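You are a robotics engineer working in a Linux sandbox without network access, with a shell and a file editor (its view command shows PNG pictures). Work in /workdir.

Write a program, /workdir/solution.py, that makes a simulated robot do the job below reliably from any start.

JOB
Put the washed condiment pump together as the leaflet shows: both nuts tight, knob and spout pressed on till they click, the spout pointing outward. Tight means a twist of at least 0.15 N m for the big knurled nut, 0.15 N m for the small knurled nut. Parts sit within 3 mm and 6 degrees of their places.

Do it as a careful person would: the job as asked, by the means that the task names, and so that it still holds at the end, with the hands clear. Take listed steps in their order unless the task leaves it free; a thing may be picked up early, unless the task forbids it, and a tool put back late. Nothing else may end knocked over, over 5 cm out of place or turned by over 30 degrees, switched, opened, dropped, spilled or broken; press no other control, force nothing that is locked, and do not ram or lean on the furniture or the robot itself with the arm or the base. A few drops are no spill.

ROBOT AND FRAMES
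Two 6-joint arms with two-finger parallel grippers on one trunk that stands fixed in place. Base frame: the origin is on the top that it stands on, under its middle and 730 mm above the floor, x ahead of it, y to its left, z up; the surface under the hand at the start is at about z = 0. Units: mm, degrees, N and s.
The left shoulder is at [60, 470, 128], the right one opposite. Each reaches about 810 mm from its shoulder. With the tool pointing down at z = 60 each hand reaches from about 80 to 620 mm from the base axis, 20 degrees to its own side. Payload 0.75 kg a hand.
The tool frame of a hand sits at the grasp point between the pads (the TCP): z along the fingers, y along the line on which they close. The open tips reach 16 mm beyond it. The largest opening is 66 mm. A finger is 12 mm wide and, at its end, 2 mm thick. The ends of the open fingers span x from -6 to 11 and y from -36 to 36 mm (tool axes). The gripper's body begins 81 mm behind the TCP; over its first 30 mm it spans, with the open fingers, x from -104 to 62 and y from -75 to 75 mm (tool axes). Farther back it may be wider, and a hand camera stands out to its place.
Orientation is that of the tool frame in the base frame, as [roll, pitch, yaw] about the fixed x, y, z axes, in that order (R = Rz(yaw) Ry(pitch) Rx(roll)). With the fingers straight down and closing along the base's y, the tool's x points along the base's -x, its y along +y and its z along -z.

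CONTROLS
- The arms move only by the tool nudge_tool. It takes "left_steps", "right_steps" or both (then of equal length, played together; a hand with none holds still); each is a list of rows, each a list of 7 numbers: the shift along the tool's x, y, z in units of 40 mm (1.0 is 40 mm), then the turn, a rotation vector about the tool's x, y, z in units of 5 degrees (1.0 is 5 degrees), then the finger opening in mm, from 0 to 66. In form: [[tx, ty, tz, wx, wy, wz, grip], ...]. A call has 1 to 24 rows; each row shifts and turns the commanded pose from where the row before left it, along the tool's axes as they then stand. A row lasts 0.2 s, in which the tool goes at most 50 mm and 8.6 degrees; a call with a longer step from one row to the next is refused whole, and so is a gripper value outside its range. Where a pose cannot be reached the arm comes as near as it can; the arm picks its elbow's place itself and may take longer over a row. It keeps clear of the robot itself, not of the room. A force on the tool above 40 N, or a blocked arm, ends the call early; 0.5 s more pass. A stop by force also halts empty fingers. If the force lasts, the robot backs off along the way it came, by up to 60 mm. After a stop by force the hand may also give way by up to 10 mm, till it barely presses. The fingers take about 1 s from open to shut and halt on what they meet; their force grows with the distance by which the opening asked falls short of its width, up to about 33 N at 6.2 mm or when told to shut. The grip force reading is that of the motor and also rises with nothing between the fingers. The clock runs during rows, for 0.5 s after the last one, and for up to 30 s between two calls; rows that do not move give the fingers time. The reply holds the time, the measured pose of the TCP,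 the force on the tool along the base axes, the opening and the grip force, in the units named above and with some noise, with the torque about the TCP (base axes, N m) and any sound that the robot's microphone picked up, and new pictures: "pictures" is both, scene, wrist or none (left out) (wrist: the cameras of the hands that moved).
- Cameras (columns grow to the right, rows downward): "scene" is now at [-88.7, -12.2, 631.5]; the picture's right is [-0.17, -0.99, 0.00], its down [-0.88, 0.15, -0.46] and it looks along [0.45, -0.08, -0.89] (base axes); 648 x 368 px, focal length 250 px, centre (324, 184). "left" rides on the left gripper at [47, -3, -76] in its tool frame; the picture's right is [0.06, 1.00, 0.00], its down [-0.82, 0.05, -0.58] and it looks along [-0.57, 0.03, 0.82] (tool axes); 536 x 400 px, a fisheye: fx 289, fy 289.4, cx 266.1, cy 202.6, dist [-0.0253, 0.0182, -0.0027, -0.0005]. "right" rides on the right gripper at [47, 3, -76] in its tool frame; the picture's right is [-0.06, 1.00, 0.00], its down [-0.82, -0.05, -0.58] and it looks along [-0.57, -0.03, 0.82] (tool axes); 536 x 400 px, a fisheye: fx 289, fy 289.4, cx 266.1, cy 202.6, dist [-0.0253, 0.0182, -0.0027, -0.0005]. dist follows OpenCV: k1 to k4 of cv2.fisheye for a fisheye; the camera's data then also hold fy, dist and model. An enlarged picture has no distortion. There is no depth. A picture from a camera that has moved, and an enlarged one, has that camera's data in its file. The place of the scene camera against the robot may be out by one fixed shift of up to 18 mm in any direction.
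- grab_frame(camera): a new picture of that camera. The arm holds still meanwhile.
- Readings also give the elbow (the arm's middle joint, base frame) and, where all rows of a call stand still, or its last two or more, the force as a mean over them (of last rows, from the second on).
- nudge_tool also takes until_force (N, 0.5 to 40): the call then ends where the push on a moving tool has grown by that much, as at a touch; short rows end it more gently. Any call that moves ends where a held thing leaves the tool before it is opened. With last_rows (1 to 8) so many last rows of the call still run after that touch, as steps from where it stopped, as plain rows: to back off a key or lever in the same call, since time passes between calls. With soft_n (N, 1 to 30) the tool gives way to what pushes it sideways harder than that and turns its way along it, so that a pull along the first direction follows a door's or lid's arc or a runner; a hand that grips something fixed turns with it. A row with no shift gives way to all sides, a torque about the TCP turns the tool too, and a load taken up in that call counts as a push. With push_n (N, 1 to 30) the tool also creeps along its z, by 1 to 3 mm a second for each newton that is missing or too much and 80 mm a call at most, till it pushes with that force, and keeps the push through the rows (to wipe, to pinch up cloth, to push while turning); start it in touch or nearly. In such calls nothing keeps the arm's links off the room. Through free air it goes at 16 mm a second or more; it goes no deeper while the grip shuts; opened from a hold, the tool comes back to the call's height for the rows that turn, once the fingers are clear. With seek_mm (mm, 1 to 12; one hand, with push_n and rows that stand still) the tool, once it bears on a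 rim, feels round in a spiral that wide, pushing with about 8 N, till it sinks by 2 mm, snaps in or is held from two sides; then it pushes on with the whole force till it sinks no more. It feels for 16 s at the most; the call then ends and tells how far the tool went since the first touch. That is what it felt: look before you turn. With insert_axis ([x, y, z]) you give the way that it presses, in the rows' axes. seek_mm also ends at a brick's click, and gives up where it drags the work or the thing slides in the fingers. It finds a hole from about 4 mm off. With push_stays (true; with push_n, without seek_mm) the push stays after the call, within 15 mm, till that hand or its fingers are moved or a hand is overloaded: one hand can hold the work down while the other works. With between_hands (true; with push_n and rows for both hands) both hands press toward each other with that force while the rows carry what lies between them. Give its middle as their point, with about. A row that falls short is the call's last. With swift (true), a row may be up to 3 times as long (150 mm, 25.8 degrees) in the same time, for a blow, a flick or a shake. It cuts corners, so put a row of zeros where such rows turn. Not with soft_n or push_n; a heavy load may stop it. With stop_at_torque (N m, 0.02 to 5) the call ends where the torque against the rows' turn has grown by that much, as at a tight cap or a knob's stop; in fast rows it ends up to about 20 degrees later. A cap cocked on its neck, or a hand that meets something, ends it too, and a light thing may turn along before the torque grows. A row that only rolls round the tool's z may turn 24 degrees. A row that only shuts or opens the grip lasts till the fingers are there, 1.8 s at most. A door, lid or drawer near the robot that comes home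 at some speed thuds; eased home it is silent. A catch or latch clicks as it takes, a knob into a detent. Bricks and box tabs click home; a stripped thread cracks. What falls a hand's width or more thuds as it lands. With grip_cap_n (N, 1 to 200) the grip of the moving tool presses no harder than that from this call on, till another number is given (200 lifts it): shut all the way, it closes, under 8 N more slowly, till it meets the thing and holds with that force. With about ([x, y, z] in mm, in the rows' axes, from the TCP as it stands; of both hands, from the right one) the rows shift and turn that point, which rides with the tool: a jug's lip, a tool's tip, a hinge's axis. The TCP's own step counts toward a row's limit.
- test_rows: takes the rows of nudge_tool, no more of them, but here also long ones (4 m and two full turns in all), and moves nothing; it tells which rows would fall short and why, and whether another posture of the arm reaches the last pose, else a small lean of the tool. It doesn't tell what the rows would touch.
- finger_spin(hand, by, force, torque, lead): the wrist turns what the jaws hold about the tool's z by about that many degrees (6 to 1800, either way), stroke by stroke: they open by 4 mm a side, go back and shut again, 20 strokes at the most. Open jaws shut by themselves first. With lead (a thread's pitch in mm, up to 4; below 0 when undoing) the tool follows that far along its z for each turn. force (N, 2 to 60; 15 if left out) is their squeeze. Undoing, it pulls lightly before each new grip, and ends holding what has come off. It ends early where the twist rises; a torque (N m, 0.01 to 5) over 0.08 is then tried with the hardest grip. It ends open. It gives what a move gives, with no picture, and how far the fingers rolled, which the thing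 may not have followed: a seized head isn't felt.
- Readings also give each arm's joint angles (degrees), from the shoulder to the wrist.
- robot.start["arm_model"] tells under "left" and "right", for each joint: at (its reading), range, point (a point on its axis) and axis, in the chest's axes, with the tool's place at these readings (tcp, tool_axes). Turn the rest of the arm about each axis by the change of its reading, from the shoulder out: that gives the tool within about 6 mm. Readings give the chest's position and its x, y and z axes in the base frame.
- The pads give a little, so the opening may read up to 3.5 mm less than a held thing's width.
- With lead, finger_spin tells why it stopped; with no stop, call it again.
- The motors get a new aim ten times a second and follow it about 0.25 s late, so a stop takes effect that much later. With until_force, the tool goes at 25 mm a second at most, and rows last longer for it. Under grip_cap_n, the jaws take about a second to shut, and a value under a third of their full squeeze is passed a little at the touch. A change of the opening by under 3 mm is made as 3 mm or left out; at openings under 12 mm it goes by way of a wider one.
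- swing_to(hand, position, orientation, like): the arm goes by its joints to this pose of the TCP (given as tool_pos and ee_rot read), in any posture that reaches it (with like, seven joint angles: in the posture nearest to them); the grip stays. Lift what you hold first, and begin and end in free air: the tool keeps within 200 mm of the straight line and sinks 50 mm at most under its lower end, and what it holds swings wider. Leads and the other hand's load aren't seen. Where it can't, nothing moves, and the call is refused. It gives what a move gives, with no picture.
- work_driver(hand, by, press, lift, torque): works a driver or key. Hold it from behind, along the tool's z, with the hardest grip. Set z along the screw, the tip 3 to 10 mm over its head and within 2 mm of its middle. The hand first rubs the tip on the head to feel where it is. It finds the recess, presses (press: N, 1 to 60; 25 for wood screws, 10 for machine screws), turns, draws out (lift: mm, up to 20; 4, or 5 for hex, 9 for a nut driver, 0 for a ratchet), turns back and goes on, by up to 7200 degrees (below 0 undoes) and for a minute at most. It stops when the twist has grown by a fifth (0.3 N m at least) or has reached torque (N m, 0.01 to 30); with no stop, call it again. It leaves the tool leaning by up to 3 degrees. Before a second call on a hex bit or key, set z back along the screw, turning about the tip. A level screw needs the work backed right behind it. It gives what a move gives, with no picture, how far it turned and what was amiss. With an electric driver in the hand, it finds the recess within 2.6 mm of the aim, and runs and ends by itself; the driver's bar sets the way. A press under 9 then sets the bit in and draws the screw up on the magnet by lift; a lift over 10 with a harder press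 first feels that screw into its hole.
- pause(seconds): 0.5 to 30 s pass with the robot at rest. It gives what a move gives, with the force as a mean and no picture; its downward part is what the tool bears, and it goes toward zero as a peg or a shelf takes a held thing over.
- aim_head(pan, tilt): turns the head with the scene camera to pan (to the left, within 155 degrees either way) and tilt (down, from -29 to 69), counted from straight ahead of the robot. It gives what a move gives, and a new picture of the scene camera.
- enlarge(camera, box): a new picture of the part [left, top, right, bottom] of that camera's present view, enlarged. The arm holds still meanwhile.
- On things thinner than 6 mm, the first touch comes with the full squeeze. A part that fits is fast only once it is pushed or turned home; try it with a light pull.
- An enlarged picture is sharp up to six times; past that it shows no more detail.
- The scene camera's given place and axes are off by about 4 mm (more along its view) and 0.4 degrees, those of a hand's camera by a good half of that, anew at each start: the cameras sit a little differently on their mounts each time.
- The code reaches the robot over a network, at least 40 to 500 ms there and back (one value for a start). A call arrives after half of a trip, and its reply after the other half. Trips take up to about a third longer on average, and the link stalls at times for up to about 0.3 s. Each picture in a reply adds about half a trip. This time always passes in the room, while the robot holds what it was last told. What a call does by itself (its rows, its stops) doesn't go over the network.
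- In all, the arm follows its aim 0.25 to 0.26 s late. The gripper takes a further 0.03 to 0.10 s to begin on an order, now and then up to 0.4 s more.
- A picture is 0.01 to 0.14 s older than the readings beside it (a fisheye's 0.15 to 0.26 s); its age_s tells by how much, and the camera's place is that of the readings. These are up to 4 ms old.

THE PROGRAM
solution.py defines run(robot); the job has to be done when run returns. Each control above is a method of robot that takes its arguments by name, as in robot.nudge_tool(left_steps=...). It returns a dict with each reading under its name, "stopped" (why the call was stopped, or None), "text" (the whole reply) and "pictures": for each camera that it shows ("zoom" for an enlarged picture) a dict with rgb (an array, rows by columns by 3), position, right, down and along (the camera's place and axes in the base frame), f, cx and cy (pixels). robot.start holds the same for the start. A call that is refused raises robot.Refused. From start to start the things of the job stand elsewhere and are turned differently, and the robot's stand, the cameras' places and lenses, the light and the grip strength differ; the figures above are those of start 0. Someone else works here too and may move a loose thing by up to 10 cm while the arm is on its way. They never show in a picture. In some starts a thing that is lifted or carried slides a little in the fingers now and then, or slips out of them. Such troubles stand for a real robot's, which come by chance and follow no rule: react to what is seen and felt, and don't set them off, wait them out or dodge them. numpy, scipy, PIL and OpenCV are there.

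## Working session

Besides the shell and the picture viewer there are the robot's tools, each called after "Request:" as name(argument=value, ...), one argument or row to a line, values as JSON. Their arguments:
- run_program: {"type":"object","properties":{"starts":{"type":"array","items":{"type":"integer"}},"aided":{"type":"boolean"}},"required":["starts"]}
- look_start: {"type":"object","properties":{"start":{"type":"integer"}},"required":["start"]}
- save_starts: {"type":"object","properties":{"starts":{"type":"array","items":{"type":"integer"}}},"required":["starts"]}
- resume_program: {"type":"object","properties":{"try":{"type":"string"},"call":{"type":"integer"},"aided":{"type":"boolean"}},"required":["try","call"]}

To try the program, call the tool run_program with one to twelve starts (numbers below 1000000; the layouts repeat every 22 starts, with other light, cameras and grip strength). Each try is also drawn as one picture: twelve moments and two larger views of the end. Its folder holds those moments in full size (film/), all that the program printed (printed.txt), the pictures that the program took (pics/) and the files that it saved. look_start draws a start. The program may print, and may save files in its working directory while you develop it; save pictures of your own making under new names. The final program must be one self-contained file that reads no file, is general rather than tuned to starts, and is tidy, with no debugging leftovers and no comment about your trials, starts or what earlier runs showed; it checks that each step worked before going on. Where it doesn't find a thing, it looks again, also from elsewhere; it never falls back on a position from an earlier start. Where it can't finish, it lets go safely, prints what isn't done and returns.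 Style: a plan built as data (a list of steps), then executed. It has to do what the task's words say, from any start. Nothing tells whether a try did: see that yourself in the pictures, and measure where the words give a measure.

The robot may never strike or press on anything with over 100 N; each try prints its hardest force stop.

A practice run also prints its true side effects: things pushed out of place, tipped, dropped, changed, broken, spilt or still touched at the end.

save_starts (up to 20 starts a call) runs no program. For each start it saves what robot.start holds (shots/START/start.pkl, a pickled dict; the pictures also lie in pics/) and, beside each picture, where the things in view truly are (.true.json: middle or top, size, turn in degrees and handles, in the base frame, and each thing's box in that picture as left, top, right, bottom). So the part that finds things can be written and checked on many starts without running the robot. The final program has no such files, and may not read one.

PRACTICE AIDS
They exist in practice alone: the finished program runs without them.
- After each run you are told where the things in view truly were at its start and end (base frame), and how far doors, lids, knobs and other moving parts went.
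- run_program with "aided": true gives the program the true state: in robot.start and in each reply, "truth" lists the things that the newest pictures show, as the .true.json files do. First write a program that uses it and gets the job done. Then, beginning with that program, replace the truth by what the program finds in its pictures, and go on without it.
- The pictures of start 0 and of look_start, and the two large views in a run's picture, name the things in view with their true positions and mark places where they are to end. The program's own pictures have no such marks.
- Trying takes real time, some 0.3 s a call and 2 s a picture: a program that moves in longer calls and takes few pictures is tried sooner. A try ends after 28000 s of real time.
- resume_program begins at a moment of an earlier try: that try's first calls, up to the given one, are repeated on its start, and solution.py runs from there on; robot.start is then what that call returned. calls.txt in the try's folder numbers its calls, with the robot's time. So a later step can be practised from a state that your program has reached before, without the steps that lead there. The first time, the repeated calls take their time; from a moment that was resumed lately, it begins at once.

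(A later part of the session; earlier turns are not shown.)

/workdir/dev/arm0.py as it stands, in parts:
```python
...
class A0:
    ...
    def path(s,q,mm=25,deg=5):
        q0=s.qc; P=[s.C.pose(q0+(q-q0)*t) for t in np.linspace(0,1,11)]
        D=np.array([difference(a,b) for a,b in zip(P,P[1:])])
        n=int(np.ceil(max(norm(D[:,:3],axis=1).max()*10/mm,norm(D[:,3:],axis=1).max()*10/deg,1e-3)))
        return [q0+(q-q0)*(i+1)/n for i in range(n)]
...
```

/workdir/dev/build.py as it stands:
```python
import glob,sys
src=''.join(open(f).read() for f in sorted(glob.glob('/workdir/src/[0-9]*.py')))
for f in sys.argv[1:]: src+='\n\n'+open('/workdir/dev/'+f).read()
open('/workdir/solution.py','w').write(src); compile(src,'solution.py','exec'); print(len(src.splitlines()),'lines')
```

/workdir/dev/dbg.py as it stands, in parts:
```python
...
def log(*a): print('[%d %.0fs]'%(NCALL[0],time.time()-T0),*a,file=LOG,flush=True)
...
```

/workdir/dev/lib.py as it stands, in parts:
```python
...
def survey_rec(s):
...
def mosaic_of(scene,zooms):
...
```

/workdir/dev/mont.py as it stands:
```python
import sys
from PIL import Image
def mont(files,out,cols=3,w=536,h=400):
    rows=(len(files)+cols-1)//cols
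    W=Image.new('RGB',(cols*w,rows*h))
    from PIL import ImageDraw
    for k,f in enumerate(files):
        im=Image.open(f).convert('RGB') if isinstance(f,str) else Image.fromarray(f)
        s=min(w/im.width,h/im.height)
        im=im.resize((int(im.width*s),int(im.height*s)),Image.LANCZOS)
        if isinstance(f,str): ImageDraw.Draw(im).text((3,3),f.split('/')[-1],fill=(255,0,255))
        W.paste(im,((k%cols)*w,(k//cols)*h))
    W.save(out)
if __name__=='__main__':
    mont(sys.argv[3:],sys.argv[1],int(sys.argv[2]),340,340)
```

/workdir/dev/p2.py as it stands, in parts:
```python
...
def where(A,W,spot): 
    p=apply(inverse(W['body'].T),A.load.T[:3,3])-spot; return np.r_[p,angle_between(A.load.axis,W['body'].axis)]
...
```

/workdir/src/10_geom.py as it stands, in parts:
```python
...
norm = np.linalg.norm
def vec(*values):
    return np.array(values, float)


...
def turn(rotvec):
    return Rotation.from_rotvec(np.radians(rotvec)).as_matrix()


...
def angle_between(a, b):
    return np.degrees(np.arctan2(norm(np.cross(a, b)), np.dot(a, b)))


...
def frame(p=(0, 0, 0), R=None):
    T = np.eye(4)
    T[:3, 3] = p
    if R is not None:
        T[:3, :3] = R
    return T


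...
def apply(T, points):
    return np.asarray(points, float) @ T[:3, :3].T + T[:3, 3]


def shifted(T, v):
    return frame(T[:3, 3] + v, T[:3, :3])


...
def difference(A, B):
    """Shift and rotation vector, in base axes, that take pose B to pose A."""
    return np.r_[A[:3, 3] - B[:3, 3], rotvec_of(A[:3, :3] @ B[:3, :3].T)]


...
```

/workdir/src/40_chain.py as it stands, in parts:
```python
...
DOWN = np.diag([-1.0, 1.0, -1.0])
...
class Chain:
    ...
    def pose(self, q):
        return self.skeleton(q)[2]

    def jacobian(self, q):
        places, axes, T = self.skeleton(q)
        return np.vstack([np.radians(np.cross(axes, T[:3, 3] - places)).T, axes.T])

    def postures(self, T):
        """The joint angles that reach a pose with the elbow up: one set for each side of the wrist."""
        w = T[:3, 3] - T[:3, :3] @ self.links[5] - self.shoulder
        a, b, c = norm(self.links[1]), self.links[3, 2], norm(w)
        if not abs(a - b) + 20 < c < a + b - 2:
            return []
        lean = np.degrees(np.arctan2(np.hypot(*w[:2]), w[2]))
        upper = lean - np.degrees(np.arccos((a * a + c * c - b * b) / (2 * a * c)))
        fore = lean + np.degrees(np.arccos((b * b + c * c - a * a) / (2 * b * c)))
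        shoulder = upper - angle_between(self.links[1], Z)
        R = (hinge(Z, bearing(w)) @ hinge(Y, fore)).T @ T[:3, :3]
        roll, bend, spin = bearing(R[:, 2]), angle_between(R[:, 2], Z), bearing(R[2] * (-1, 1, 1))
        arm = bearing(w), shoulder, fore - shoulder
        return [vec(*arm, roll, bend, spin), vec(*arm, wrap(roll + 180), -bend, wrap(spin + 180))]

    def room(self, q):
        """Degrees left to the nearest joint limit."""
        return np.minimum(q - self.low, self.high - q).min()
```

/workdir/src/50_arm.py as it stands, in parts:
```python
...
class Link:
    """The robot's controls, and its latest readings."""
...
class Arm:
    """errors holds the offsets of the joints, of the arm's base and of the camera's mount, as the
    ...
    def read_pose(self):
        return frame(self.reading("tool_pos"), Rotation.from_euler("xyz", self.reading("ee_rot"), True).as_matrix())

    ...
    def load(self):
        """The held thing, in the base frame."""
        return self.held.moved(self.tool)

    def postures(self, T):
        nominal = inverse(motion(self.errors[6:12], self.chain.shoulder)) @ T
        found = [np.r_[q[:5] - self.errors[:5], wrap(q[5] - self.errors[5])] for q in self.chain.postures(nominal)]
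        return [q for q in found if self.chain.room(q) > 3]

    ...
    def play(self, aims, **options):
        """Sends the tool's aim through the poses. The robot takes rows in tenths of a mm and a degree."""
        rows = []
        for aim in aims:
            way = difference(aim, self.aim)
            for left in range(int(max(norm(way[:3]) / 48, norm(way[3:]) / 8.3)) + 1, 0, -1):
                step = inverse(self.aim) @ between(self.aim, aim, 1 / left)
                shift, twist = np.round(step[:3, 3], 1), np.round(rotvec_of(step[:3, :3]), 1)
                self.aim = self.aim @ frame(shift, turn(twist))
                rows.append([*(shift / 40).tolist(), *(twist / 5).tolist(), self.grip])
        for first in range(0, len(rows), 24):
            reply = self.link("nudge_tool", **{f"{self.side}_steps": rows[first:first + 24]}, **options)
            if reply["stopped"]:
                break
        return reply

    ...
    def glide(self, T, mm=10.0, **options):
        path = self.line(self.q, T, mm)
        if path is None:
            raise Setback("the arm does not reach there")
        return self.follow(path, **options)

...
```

View /workdir/pics/a.png

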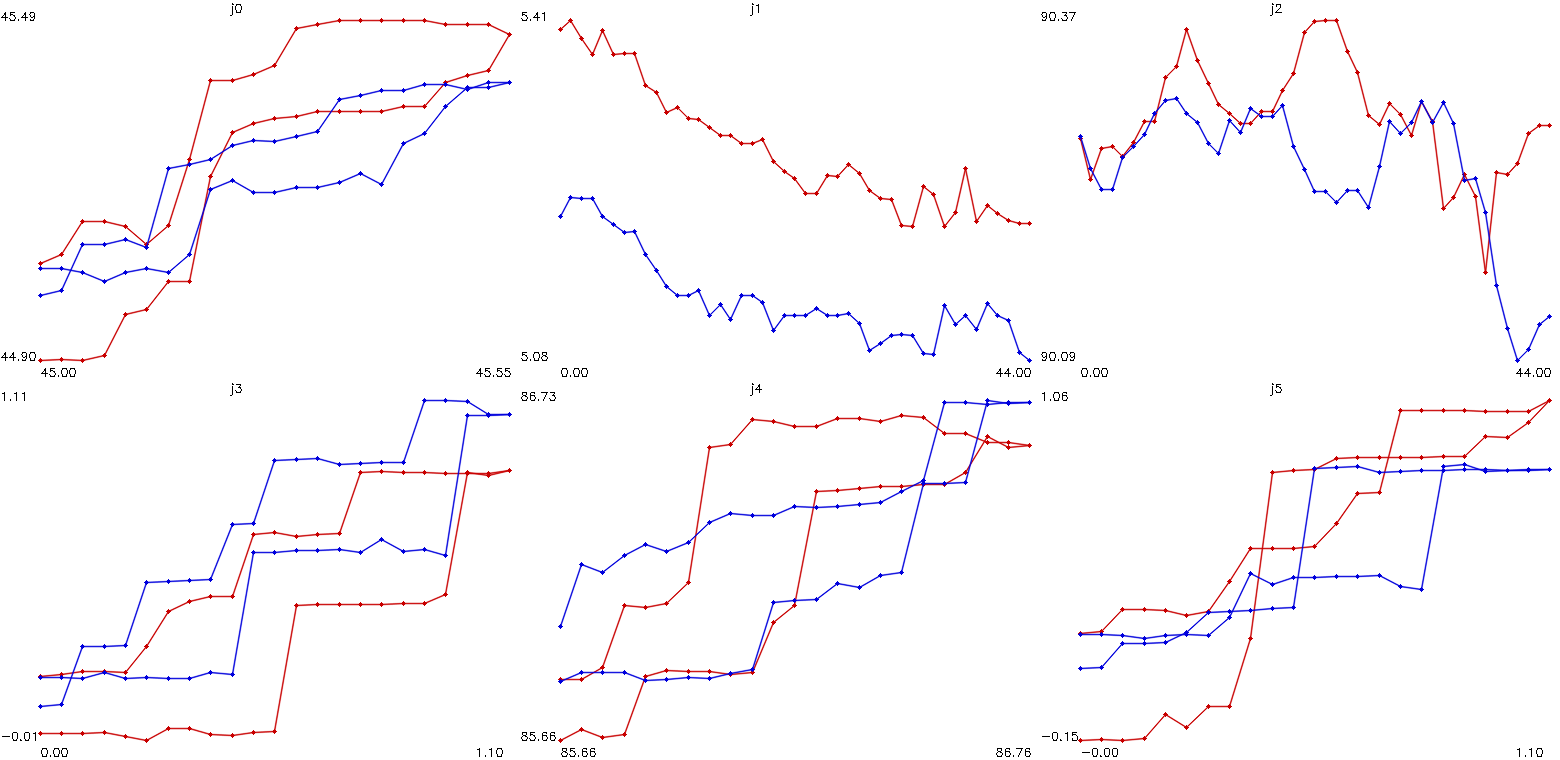

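```bash
cd /workdir; sed 's/  */ /g' runs/023_start0/log.txt | sed -n '72,81p' | cut -c1-170;  cat > dev/p3.py <<'EOF'
def run(robot):
    L=Link(robot); A=Arm(L,'right')
    T=frame((364,-190,160),turn(Z*80)@DOWN)
    def sync():
        r=L('swing_to',hand='right',position=T[:3,3].tolist(),orientation=Rotation.from_matrix(T[:3,:3]).as_euler('xyz',True).tolist()); A.aim=T
    sync(); c0=min(A.chain.postures(T),key=lambda q:np.abs(q-A.q).sum())
    C=lambda d:A.chain.pose(c0+d); up=lambda z:shifted(T,z*Z); g=vec(.6,-2.5,1.5,1.5,-1.5,1.5)
    modes={'vert fast':[up(20),up(20),T],'vert slow':[up(20),up(20),up(16),up(12),up(8),up(4),T],'vert vslow':[up(14),up(14)]+[up(z) for z in range(13,-1,-1)],
      'all fast':[C(g),C(g),T],'all slow':[C(g),C(g)]+[C(g*s) for s in (.8,.6,.4,.2,0)],'shoulder':[C(vec(0,-2,0,0,0,0))]*2+[T],'shoulder slow':[C(vec(0,-2*s,0,0,0,0)) for s in (1,1,.8,.6,.4,.2,0)]}
    for name,aims in modes.items():
        D=[];Q=[]
        for k in range(14):
            A.play(aims); D.append(difference(A.read_pose,T)); Q.append(A.q-c0)
        D=np.array(D)[2:];Q=np.array(Q)[2:]; D[:,:3]=D[:,:3]@turn(Z*c0[0])
        log(name,'mean',D.mean(0),'sd',D.std(0),'step sd',np.diff(D,axis=0).std(0)[:3]/1.41); log('    q',Q.mean(0),Q.std(0))
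EOF
python dev/build.py dbg.py known.py p2.py p3.py
```

```text
[65 42s] sh1.2
[66 43s] [44.9 4.7 90.7 0. 85.4 0. ] [-0.6 -1.9 -5.8] [-0.49 0.5 -0.1 ] [-0.13 0.25 0.8 -0.01 -0.3 -0.01] [0.9 1.1 2.1]
[67 44s] [44.9 4.9 90.5 0. 85.6 -0.1] [-0.5 -1.7 -6.3] [-0.71 0.71 -0.1 ] [-0.13 0.47 0.61 0. -0.08 -0.07] [-2.7 -1.5 -0.9]
[68 45s] [44.9 4.8 90.5 -0.1 85.4 -0.1] [-0.1 -1.7 -5.6] [-0.57 0.42 -0.1 ] [-0.12 0.34 0.65 -0.09 -0.25 -0.06] [-2.3 -2.6 0.3]
[69 46s] [45.1 4.7 90.5 -0.1 85.4 0.2] [-1.1 -0.5 -5. ] [-0.49 0.35 -0.2 ] [ 0.1 0.27 0.62 -0.08 -0.27 0.25] [-0.1 0.2 1.9]
[70 47s] [45.1 4.7 90.6 -0.1 85.4 0.2] [-1.5 -0.8 -5.3] [-0.56 0.43 -0.2 ] [ 0.11 0.24 0.71 -0.08 -0.25 0.26] [0.2 1.4 1. ]
[71 48s] [45. 4.7 90.6 -0.1 85.4 0.1] [-1. -1. -5.6] [-0.57 0.42 -0.1 ] [ 0.04 0.29 0.71 -0.08 -0.29 0.12] [-0.3 -1.6 1.2]
[72 48s] [45. 5.2 90.3 -0.1 85.7 0. ] [-0.2 -0.8 -6.6] [-0.85 0.71 0. ] [-0.01 0.71 0.37 -0.1 0.03 -0. ] [-0.3 0.2 0.5]
[73 49s] [45. 5. 90.4 -0.1 85.2 0. ] [ 0.3 0. -6. ] [-0.42 0.28 0. ] [ 0.02 0.5 0.51 -0.09 -0.47 0.01] [1.5 1.1 2.8]
[74 50s] [45.1 4.9 90.4 -0.1 85.4 0.1] [-0.6 -0.3 -5.5] [-0.57 0.42 -0.1 ] [ 0.08 0.43 0.51 -0.09 -0.24 0.14] [ 0.3 -0.6 0.8]
1071 lines
```

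Request:
run_program(
  starts=[0],
  aided=true,
)

```text
start 0: the program ran to its end; ended at 188 s after 99 calls; force stops 0; side effects: none; picture: runs/027_start0/film.png
truly, at the start (base frame, mm): pump body middle [364.0, -208.0, 64.0], turned -5.0 degrees; inlet ball middle [406.0, -9.0, 18.0], turned 36.0 degrees; outlet ball middle [464.0, -43.0, 7.0], turned -135.0 degrees; spring middle [428.0, 75.0, 37.0], turned -17.0 degrees; plunger middle [116.0, 1.0, 49.0], turned -24.0 degrees; cover plate middle [451.0, -407.0, 24.0], turned -91.0 degrees; portion collar middle [267.0, -455.0, 16.0], turned 30.0 degrees; portion collar middle [467.0, -265.0, 8.0], turned 19.0 degrees; big knurled nut middle [231.0, -126.0, 11.0], turned -151.0 degrees; small knurled nut middle [331.0, -313.0, 15.0], turned -177.0 degrees; plunger knob middle [213.0, -224.0, 13.0], turned 66.0 degrees; pump spout middle [511.0, 121.0, 17.0], turned 95.0 degrees; divider middle [334.0, 380.0, 36.0], turned -90.0 degrees; dispenser lid middle [439.0, 540.0, 18.0], turned -90.0 degrees; divider middle [334.0, 347.0, 36.0], turned -90.0 degrees; label dispenser middle [304.0, 540.0, 35.0], turned -90.0 degrees
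truly, at the end (base frame, mm): pump body middle [364.0, -208.0, 64.0], turned -5.0 degrees; inlet ball middle [406.0, -9.0, 18.0], turned 36.0 degrees; outlet ball middle [464.0, -43.0, 7.0], turned -135.0 degrees; spring middle [428.0, 75.0, 37.0], turned -17.0 degrees; plunger middle [116.0, 1.0, 49.0], turned -24.0 degrees; cover plate middle [451.0, -407.0, 24.0], turned -91.0 degrees; portion collar middle [267.0, -455.0, 16.0], turned 30.0 degrees; portion collar middle [467.0, -265.0, 8.0], turned 19.0 degrees; big knurled nut middle [231.0, -126.0, 11.0], turned -151.0 degrees; small knurled nut middle [331.0, -313.0, 15.0], turned -177.0 degrees; plunger knob middle [213.0, -224.0, 13.0], turned 66.0 degrees; pump spout middle [511.0, 121.0, 17.0], turned 95.0 degrees; divider middle [334.0, 380.0, 36.0], turned -90.0 degrees; dispenser lid middle [439.0, 540.0, 18.0], turned -90.0 degrees; divider middle [334.0, 347.0, 36.0], turned -90.0 degrees; label dispenser middle [304.0, 540.0, 35.0], turned -90.0 degrees
```

```bash
cd /workdir; cut -d']' -f2- runs/027_start0/log.txt | sed 's/  */ /g' | cut -c1-250
```

```text
 vert fast mean [-0.86 -0.08 -3.15 -0.4 0.44 -0.14] sd [0.82 0.39 2.09 0.12 0.12 0.05] step sd [0.93 0.31 1.52]
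 q [-0.01 0.36 0.11 0. 0.15 0.12] [0.05 0.08 0.35 0.02 0.27 0.07]
 vert slow mean [-0.46 0.02 -3.64 -0.42 0.44 -0.12] sd [0.6 0.29 0.94 0.08 0.08 0.04] step sd [0.58 0.14 0.88]
 q [ 0.01 0.45 0.08 -0.01 0.1 0.11] [0.04 0.02 0.19 0.02 0.12 0.05]
 vert vslow mean [-0.84 -0.01 -3.97 -0.5 0.49 -0.19] sd [0.45 0.31 0.78 0.09 0.07 0.03] step sd [0.43 0.16 0.78]
 q [ 0.02 0.44 0.16 -0.05 0.11 0.2 ] [0.04 0.01 0.14 0.01 0.12 0.05]
 all fast mean [-3.65 1.18 -5.98 -0.38 0.72 0.01] sd [1.35 0.86 0.81 0.1 0.09 0.11] step sd [0.93 1.02 0.68]
 q [ 0.08 0.05 1.1 0.19 -0.34 0.02] [0.12 0.23 0.37 0.1 0.16 0.19]
 all slow mean [-2.67 1.34 -6.03 -0.52 0.68 0.05] sd [0.55 0.72 0.49 0.15 0.1 0.13] step sd [0.56 0.78 0.56]
 q [ 0.15 0.28 0.78 0.08 -0.19 0.07] [0.09 0.16 0.21 0.11 0.21 0.16]
 shoulder mean [-1.14 0.8 -4.1 -0.45 0.4 0.01] sd [0.42 0.51 0.94 0.1 0.16 0.13] step sd [0.3 0.26 0.93]
 q [ 0.14 0.33 0.33 -0.07 -0.05 0.12] [0.06 0.13 0.04 0.06 0.1 0.17]
 shoulder slow mean [-1.74 -0.02 -3.92 -0.46 0.44 -0.13] sd [0.33 0.72 0.85 0.1 0.11 0.04] step sd [0.4 0.29 0.99]
 q [ 0.02 0.23 0.45 -0.05 -0.03 0.13] [0.09 0.09 0.11 0.05 0.15 0.07]
```

```bash
cd /workdir; sed -i 's/np.round(rotvec_of(step\[:3, :3\]), 1)/np.round(rotvec_of(step[:3, :3]), 2)/; s/The robot takes rows in tenths of a mm and a degree./The robot rounds the rows, so the aim is rounded too./' src/50_arm.py; cat > dev/p3.py <<'EOF'
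def run(robot):
    L=Link(robot); A=Arm(L,'right')
    T=frame((364,-190,160),turn(Z*80)@DOWN)
    r=L('swing_to',hand='right',position=T[:3,3].tolist(),orientation=Rotation.from_matrix(T[:3,:3]).as_euler('xyz',True).tolist()); A.aim=T
    A.lag=vec(0,-.5,-.45,0,0,0)
    for z in (20,0,10,0): A.glide(shifted(T,z*Z),learn=.3)
    log(A.lag); lag0=A.lag.copy()
    rng=np.random.default_rng(1); Rw=turn(Z*A.q[0]); rec=[]
    foot=lambda: apply(A.read_pose,(0,0,30))
    def J(js):
        q=A.q; M=A.chain.jacobian(q); return (M[:3]+np.radians(np.cross(M[3:].T,foot()-A.read_pose[:3,3])).T)[:,js]
    def move(dq,fr,kick=0):
        q=A.q; s=np.sign(dq)*(np.abs(dq)>.02); P=lambda d:A.chain.pose(q+A.lag+d)
        A.play(([P(dq+s*kick)] if kick>0 else [P(s*kick),P(s*kick),P(s*kick/2)] if kick<0 else [])+[P(dq+s*fr)]*2+[P(dq)]); return A.q-q
    for name,js,fr,kick in (('wrist',[3,4],vec(0,0,0,.12,.2,0),0),('wristkick',[3,4],vec(0,0,0,.05,.1,0),.4),('wristback',[3,4],vec(0,0,0,.08,.15,0),-.8),('waist',[0,4],vec(.1,0,0,0,.3,0),0)):
        log(name)
        for t in range(7):
            goal=apply(T,(0,0,30))+rng.uniform(-1.5,1.5,3)*(1,1,0); E=[]
            for k in range(7):
                e=goal-foot(); E.append((e@Rw)[:2])
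                if norm(e[:2])<.3: break
                dq=np.zeros(6); dq[js]=np.linalg.solve(J(js)[:2],e[:2]); got=move(dq,fr,kick); rec.append((name,dq,got))
            p=foot(); dq=np.zeros(6); dq[1]=-5/J([1])[2,0]; q=A.q
            A.play([A.chain.pose(q+A.lag+dq*s+vec(0,.45,0,0,0,0)) for s in (0,.33,.66,1)]); d=(foot()-p)@Rw
            log('  ',' '.join('%.1f,%.1f'%tuple(e) for e in E),'| down',d)
            A.glide(shifted(T,(0,0,0)),learn=0)
    pickle.dump(rec,open('rec.pkl','wb'))
EOF
python dev/build.py dbg.py known.py p2.py p3.py
```

```text
1083 lines
```

Request:
run_program(
  starts=[0],
  aided=true,
)

```text
start 0: the program ran to its end; ended at 298 s after 221 calls; force stops 0; side effects: none; picture: runs/028_start0/film.png
truly, at the start (base frame, mm): pump body middle [364.0, -208.0, 64.0], turned -5.0 degrees; inlet ball middle [406.0, -9.0, 18.0], turned 36.0 degrees; outlet ball middle [464.0, -43.0, 7.0], turned -135.0 degrees; spring middle [428.0, 75.0, 37.0], turned -17.0 degrees; plunger middle [116.0, 1.0, 49.0], turned -24.0 degrees; cover plate middle [451.0, -407.0, 24.0], turned -91.0 degrees; portion collar middle [267.0, -455.0, 16.0], turned 30.0 degrees; portion collar middle [467.0, -265.0, 8.0], turned 19.0 degrees; big knurled nut middle [231.0, -126.0, 11.0], turned -151.0 degrees; small knurled nut middle [331.0, -313.0, 15.0], turned -177.0 degrees; plunger knob middle [213.0, -224.0, 13.0], turned 66.0 degrees; pump spout middle [511.0, 121.0, 17.0], turned 95.0 degrees; divider middle [334.0, 380.0, 36.0], turned -90.0 degrees; dispenser lid middle [439.0, 540.0, 18.0], turned -90.0 degrees; divider middle [334.0, 347.0, 36.0], turned -90.0 degrees; label dispenser middle [304.0, 540.0, 35.0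], turned -90.0 degrees
truly, at the end (base frame, mm): pump body middle [364.0, -208.0, 64.0], turned -5.0 degrees; inlet ball middle [406.0, -9.0, 18.0], turned 36.0 degrees; outlet ball middle [464.0, -43.0, 7.0], turned -135.0 degrees; spring middle [428.0, 75.0, 37.0], turned -17.0 degrees; plunger middle [116.0, 1.0, 49.0], turned -24.0 degrees; cover plate middle [451.0, -407.0, 24.0], turned -91.0 degrees; portion collar middle [267.0, -455.0, 16.0], turned 30.0 degrees; portion collar middle [467.0, -265.0, 8.0], turned 19.0 degrees; big knurled nut middle [231.0, -126.0, 11.0], turned -151.0 degrees; small knurled nut middle [331.0, -313.0, 15.0], turned -177.0 degrees; plunger knob middle [213.0, -224.0, 13.0], turned 66.0 degrees; pump spout middle [511.0, 121.0, 17.0], turned 95.0 degrees; divider middle [334.0, 380.0, 36.0], turned -90.0 degrees; dispenser lid middle [439.0, 540.0, 18.0], turned -90.0 degrees; divider middle [334.0, 347.0, 36.0], turned -90.0 degrees; label dispenser middle [304.0, 540.0, 35.0], turned -90.0 degrees
```

```bash
cd /workdir; cut -d']' -f2- runs/028_start0/log.txt | sed 's/  */ /g' | cut -c1-250
```

```text
 [-0.01 -0.69 -0.62 0.02 0.11 -0.01]
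 wrist
 2.0,1.1 0.7,1.2 0.3,-0.1 0.2,0.6 -0.5,0.5 -0.5,0.3 -0.4,0.4 | down [-0.94 -0.11 -5. ]
 0.3,-0.7 -0.1,0.0 | down [ 0.08 -0.13 -3.9 ]
 0.3,-0.5 0.3,-0.2 0.3,0.5 0.2,0.6 0.1,0.5 -0.0,0.5 0.7,0.2 | down [ 0.73 0.39 -4.2 ]
 0.5,1.9 -0.3,0.4 0.4,0.3 0.3,0.3 0.2,0.3 0.2,0.3 0.2,0.3 | down [-1.37 -0.04 -4.69]
 -1.6,0.8 0.3,0.5 -0.4,0.4 -0.2,0.2 -0.4,0.2 -0.4,0.2 -0.4,0.2 | down [-0.09 -0.07 -5.29]
 -1.0,0.5 -0.3,0.4 0.4,0.2 0.8,0.3 0.0,0.4 0.1,0.4 0.0,0.6 | down [-0.3 -0.04 -4.3 ]
 0.1,-0.4 -0.2,0.3 0.1,0.3 0.2,0.3 0.2,0.3 -0.1,0.4 -0.1,0.2 | down [ 0.4 -0.06 -5.1 ]
 wristkick
 -2.7,1.2 0.7,0.1 -0.4,-0.2 1.2,0.4 -0.6,0.2 0.0,-0.7 0.3,0.8 | down [ 0.19 0.41 -3.69]
 2.9,-0.1 1.1,0.2 0.3,-0.2 0.0,0.3 0.1,0.1 | down [ 0.77 -0.34 -5.5 ]
 -0.7,-0.7 -0.2,0.4 0.4,-1.1 -0.5,0.5 0.5,-0.7 -1.0,1.1 0.7,-0.2 | down [-0.24 0.28 -5.69]
 -1.2,-1.1 0.4,0.9 0.2,0.2 | down [-0.2 0.1 -5.39]
 1.4,-0.1 -0.6,0.5 1.7,-0.9 -0.3,0.7 0.9,-0.3 0.1,1.5 -0.4,0.2 | down [-0.17 0.47 -4. ]
 -2.1,1.6 1.2,0.1 -0.5,0.0 0.7,0.1 -1.2,0.0 0.4,0.3 0.1,-0.2 | down [ 0.23 0.09 -3.79]
 -1.0,1.7 0.2,-0.1 | down [ 0.38 -0.1 -4.59]
 wristback
 -1.5,0.2 -0.6,0.4 -0.9,-0.5 0.3,-0.2 -0.4,0.3 -1.6,0.7 1.0,0.3 | down [-0.02 0.33 -3.89]
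 -0.8,0.1 -0.1,-0.3 0.1,-0.0 | down [ 0.05 -0.09 -4.79]
 0.6,2.4 -0.2,0.4 0.1,1.0 -0.5,0.8 -0.6,1.0 -0.5,0.0 -0.2,0.3 | down [ 0.32 -0.32 -5.2 ]
 -0.5,-0.5 -0.8,0.3 -0.3,0.2 0.6,1.0 -0.7,0.8 -1.1,0.9 -1.2,0.9 | down [ 0.3 0.46 -4.3 ]
 -0.8,-0.9 0.5,-0.4 -0.3,0.2 1.0,0.5 0.5,0.6 0.5,0.7 0.8,1.1 | down [-0.44 -0.16 -4.99]
 1.6,0.6 -0.1,1.7 -0.2,1.0 0.6,0.9 -1.0,1.2 -1.0,-0.0 -0.9,-0.2 | down [-0.08 -0.38 -4.3 ]
 -1.8,0.6 -0.2,0.7 -0.2,1.1 0.6,0.1 1.7,0.6 -0.7,-0.5 0.8,-0.2 | down [-0.61 -0.62 -5.19]
 waist
 2.4,0.8 -0.4,0.5 1.1,1.0 0.3,0.6 0.2,0.5 0.2,0.5 0.0,0.2 | down [ 0.19 0.36 -4.8 ]
 -0.2,1.2 -0.3,1.5 1.0,1.0 -1.0,1.0 0.8,1.1 -0.6,1.1 0.8,0.8 | down [-0.51 -0.17 -4.8 ]
 0.0,-1.8 0.5,1.9 0.2,1.0 -0.1,0.1 | down [ 0.38 0.17 -4.2 ]
 1.6,-2.1 -0.2,-0.8 0.4,-0.0 0.1,-0.0 | down [ 0.4 0.49 -4.4 ]
 -0.4,0.9 0.6,0.8 0.4,-0.5 0.4,-0.5 -0.0,-0.5 -0.1,-0.5 -0.4,-0.5 | down [ 0.62 0.15 -3.8 ]
 2.0,0.0 0.9,0.3 0.4,0.3 -0.5,0.2 1.1,0.9 -0.3,0.4 0.5,0.5 | down [-0.88 0.11 -4.49]
 -0.6,2.2 1.3,1.0 -0.7,1.2 1.2,1.3 -0.3,1.1 1.2,1.0 0.1,0.3 | down [ 0.44 0.38 -4.3 ]
```

```bash
cd /workdir; python - <<'EOF'
s=open('src/40_chain.py').read()
a=s.index('    def postures(self, T):')
s=s[:a]+'''    def postures(self, T):
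        """The joint angles that reach poses with the elbow up and the wrist bent down; NaN where none do."""
        R = T[..., :3, :3]
        w = T[..., :3, 3] - R @ self.links[5] - self.shoulder
        a, b, c = norm(self.links[1]), self.links[3, 2], norm(w, axis=-1)
        c = np.where((c > abs(a - b) + 20) & (c < a + b - 2), c, np.nan)
        waist = np.arctan2(w[..., 1], w[..., 0])
        lean = np.arccos(w[..., 2] / c)
        shoulder = lean - np.arccos((a * a + c * c - b * b) / (2 * a * c)) - np.radians(angle_between(self.links[1], Z))
        fore = lean + np.arccos((b * b + c * c - a * a) / (2 * b * c))
        along = np.stack([np.sin(fore) * np.cos(waist), np.sin(fore) * np.sin(waist), np.cos(fore)], axis=-1)
        side = np.stack([-np.sin(waist), np.cos(waist), 0 * waist], axis=-1)
        R = np.stack([np.cross(side, along), side, along], axis=-2) @ R
        roll, spin = np.arctan2(R[..., 1, 2], R[..., 0, 2]), np.arctan2(R[..., 2, 1], -R[..., 2, 0])
        bend = np.arccos(np.clip(R[..., 2, 2], -1, 1))
        return np.degrees(np.stack([waist, shoulder, fore - shoulder, roll, bend, spin], axis=-1))

    def room(self, q):
        """Degrees left to the nearest joint limit."""
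        return np.minimum(q - self.low, self.high - q).min(-1)
'''
open('src/40_chain.py','w').write(s)
EOF
python - <<'EOF'
import sys; sys.path.insert(0,'/workdir/dev')
from lib import *
st=pickle.load(open('/workdir/shots/0/start.pkl','rb'))
for side in ('left','right'):
    C=Chain(st['arm_model'][side],st['chest position']); print(C.low,C.high,C.links.sum(1),C.shoulder)
q=vec(30,10,80,40,50,-100); print(C.postures(C.pose(q)))
for r in (300,400,450,500,525,550,570,590):
    print(r,[C.postures(frame((60+r,-470,z),DOWN))[[1,2,4]] for z in (10,130,220)])
EOF
python - <<'EOF'
import sys; sys.path.insert(0,'/workdir/dev')
from lib import *
ims=[]
for s in (0,2,7,9,12,14,18,19):
    sc,zs,tr=survey_rec(s); ims.append(mosaic_of(sc,zs)['rgb'])
mont(ims,'/workdir/pics/a.png',2,972,552); print(ims[0].shape)
EOF
```

```text
[-175. -104.    2. -175. -105. -175.] [175.  70. 178. 175. 126. 175.] [  0.   359.62   0.   299.95   0.   199.72] [ 60. 470. 128.]
[-175. -104.    2. -175. -105. -175.] [175.  70. 178. 175. 126. 175.] [  0.   359.64   0.   300.     0.   199.81] [  60. -470.  128.]
[  30.   10.   80.   40.   50. -100.]
300 [array([  5.32, 129.49,  45.2 ]), array([ -7.78, 117.97,  69.81]), array([-11.17, 103.87,  87.31])]
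400 [array([ 20.18, 106.51,  53.31]), array([10.18, 95.87, 73.95]), array([ 7.85, 81.63, 90.52])]
450 [array([27.96, 93.21, 58.83]), array([19.49, 82.27, 78.24]), array([18.37, 66.69, 94.94])]
500 [array([36.58, 77.76, 65.67]), array([29.93, 65.51, 84.56]), array([ 31.51,  45.56, 102.94])]
525 [array([41.49, 68.69, 69.83]), array([36.13, 54.89, 88.97]), array([ 42.23,  26.32, 111.45])]
550 [array([47.14, 58.04, 74.82]), array([43.98, 40.79, 95.23]), array([nan, nan, nan])]
570 [array([52.66, 47.48, 79.86]), array([nan, nan, nan]), array([nan, nan, nan])]
590 [array([60.42, 32.34, 87.24]), array([nan, nan, nan]), array([nan, nan, nan])]
(1104, 1944, 3)
```

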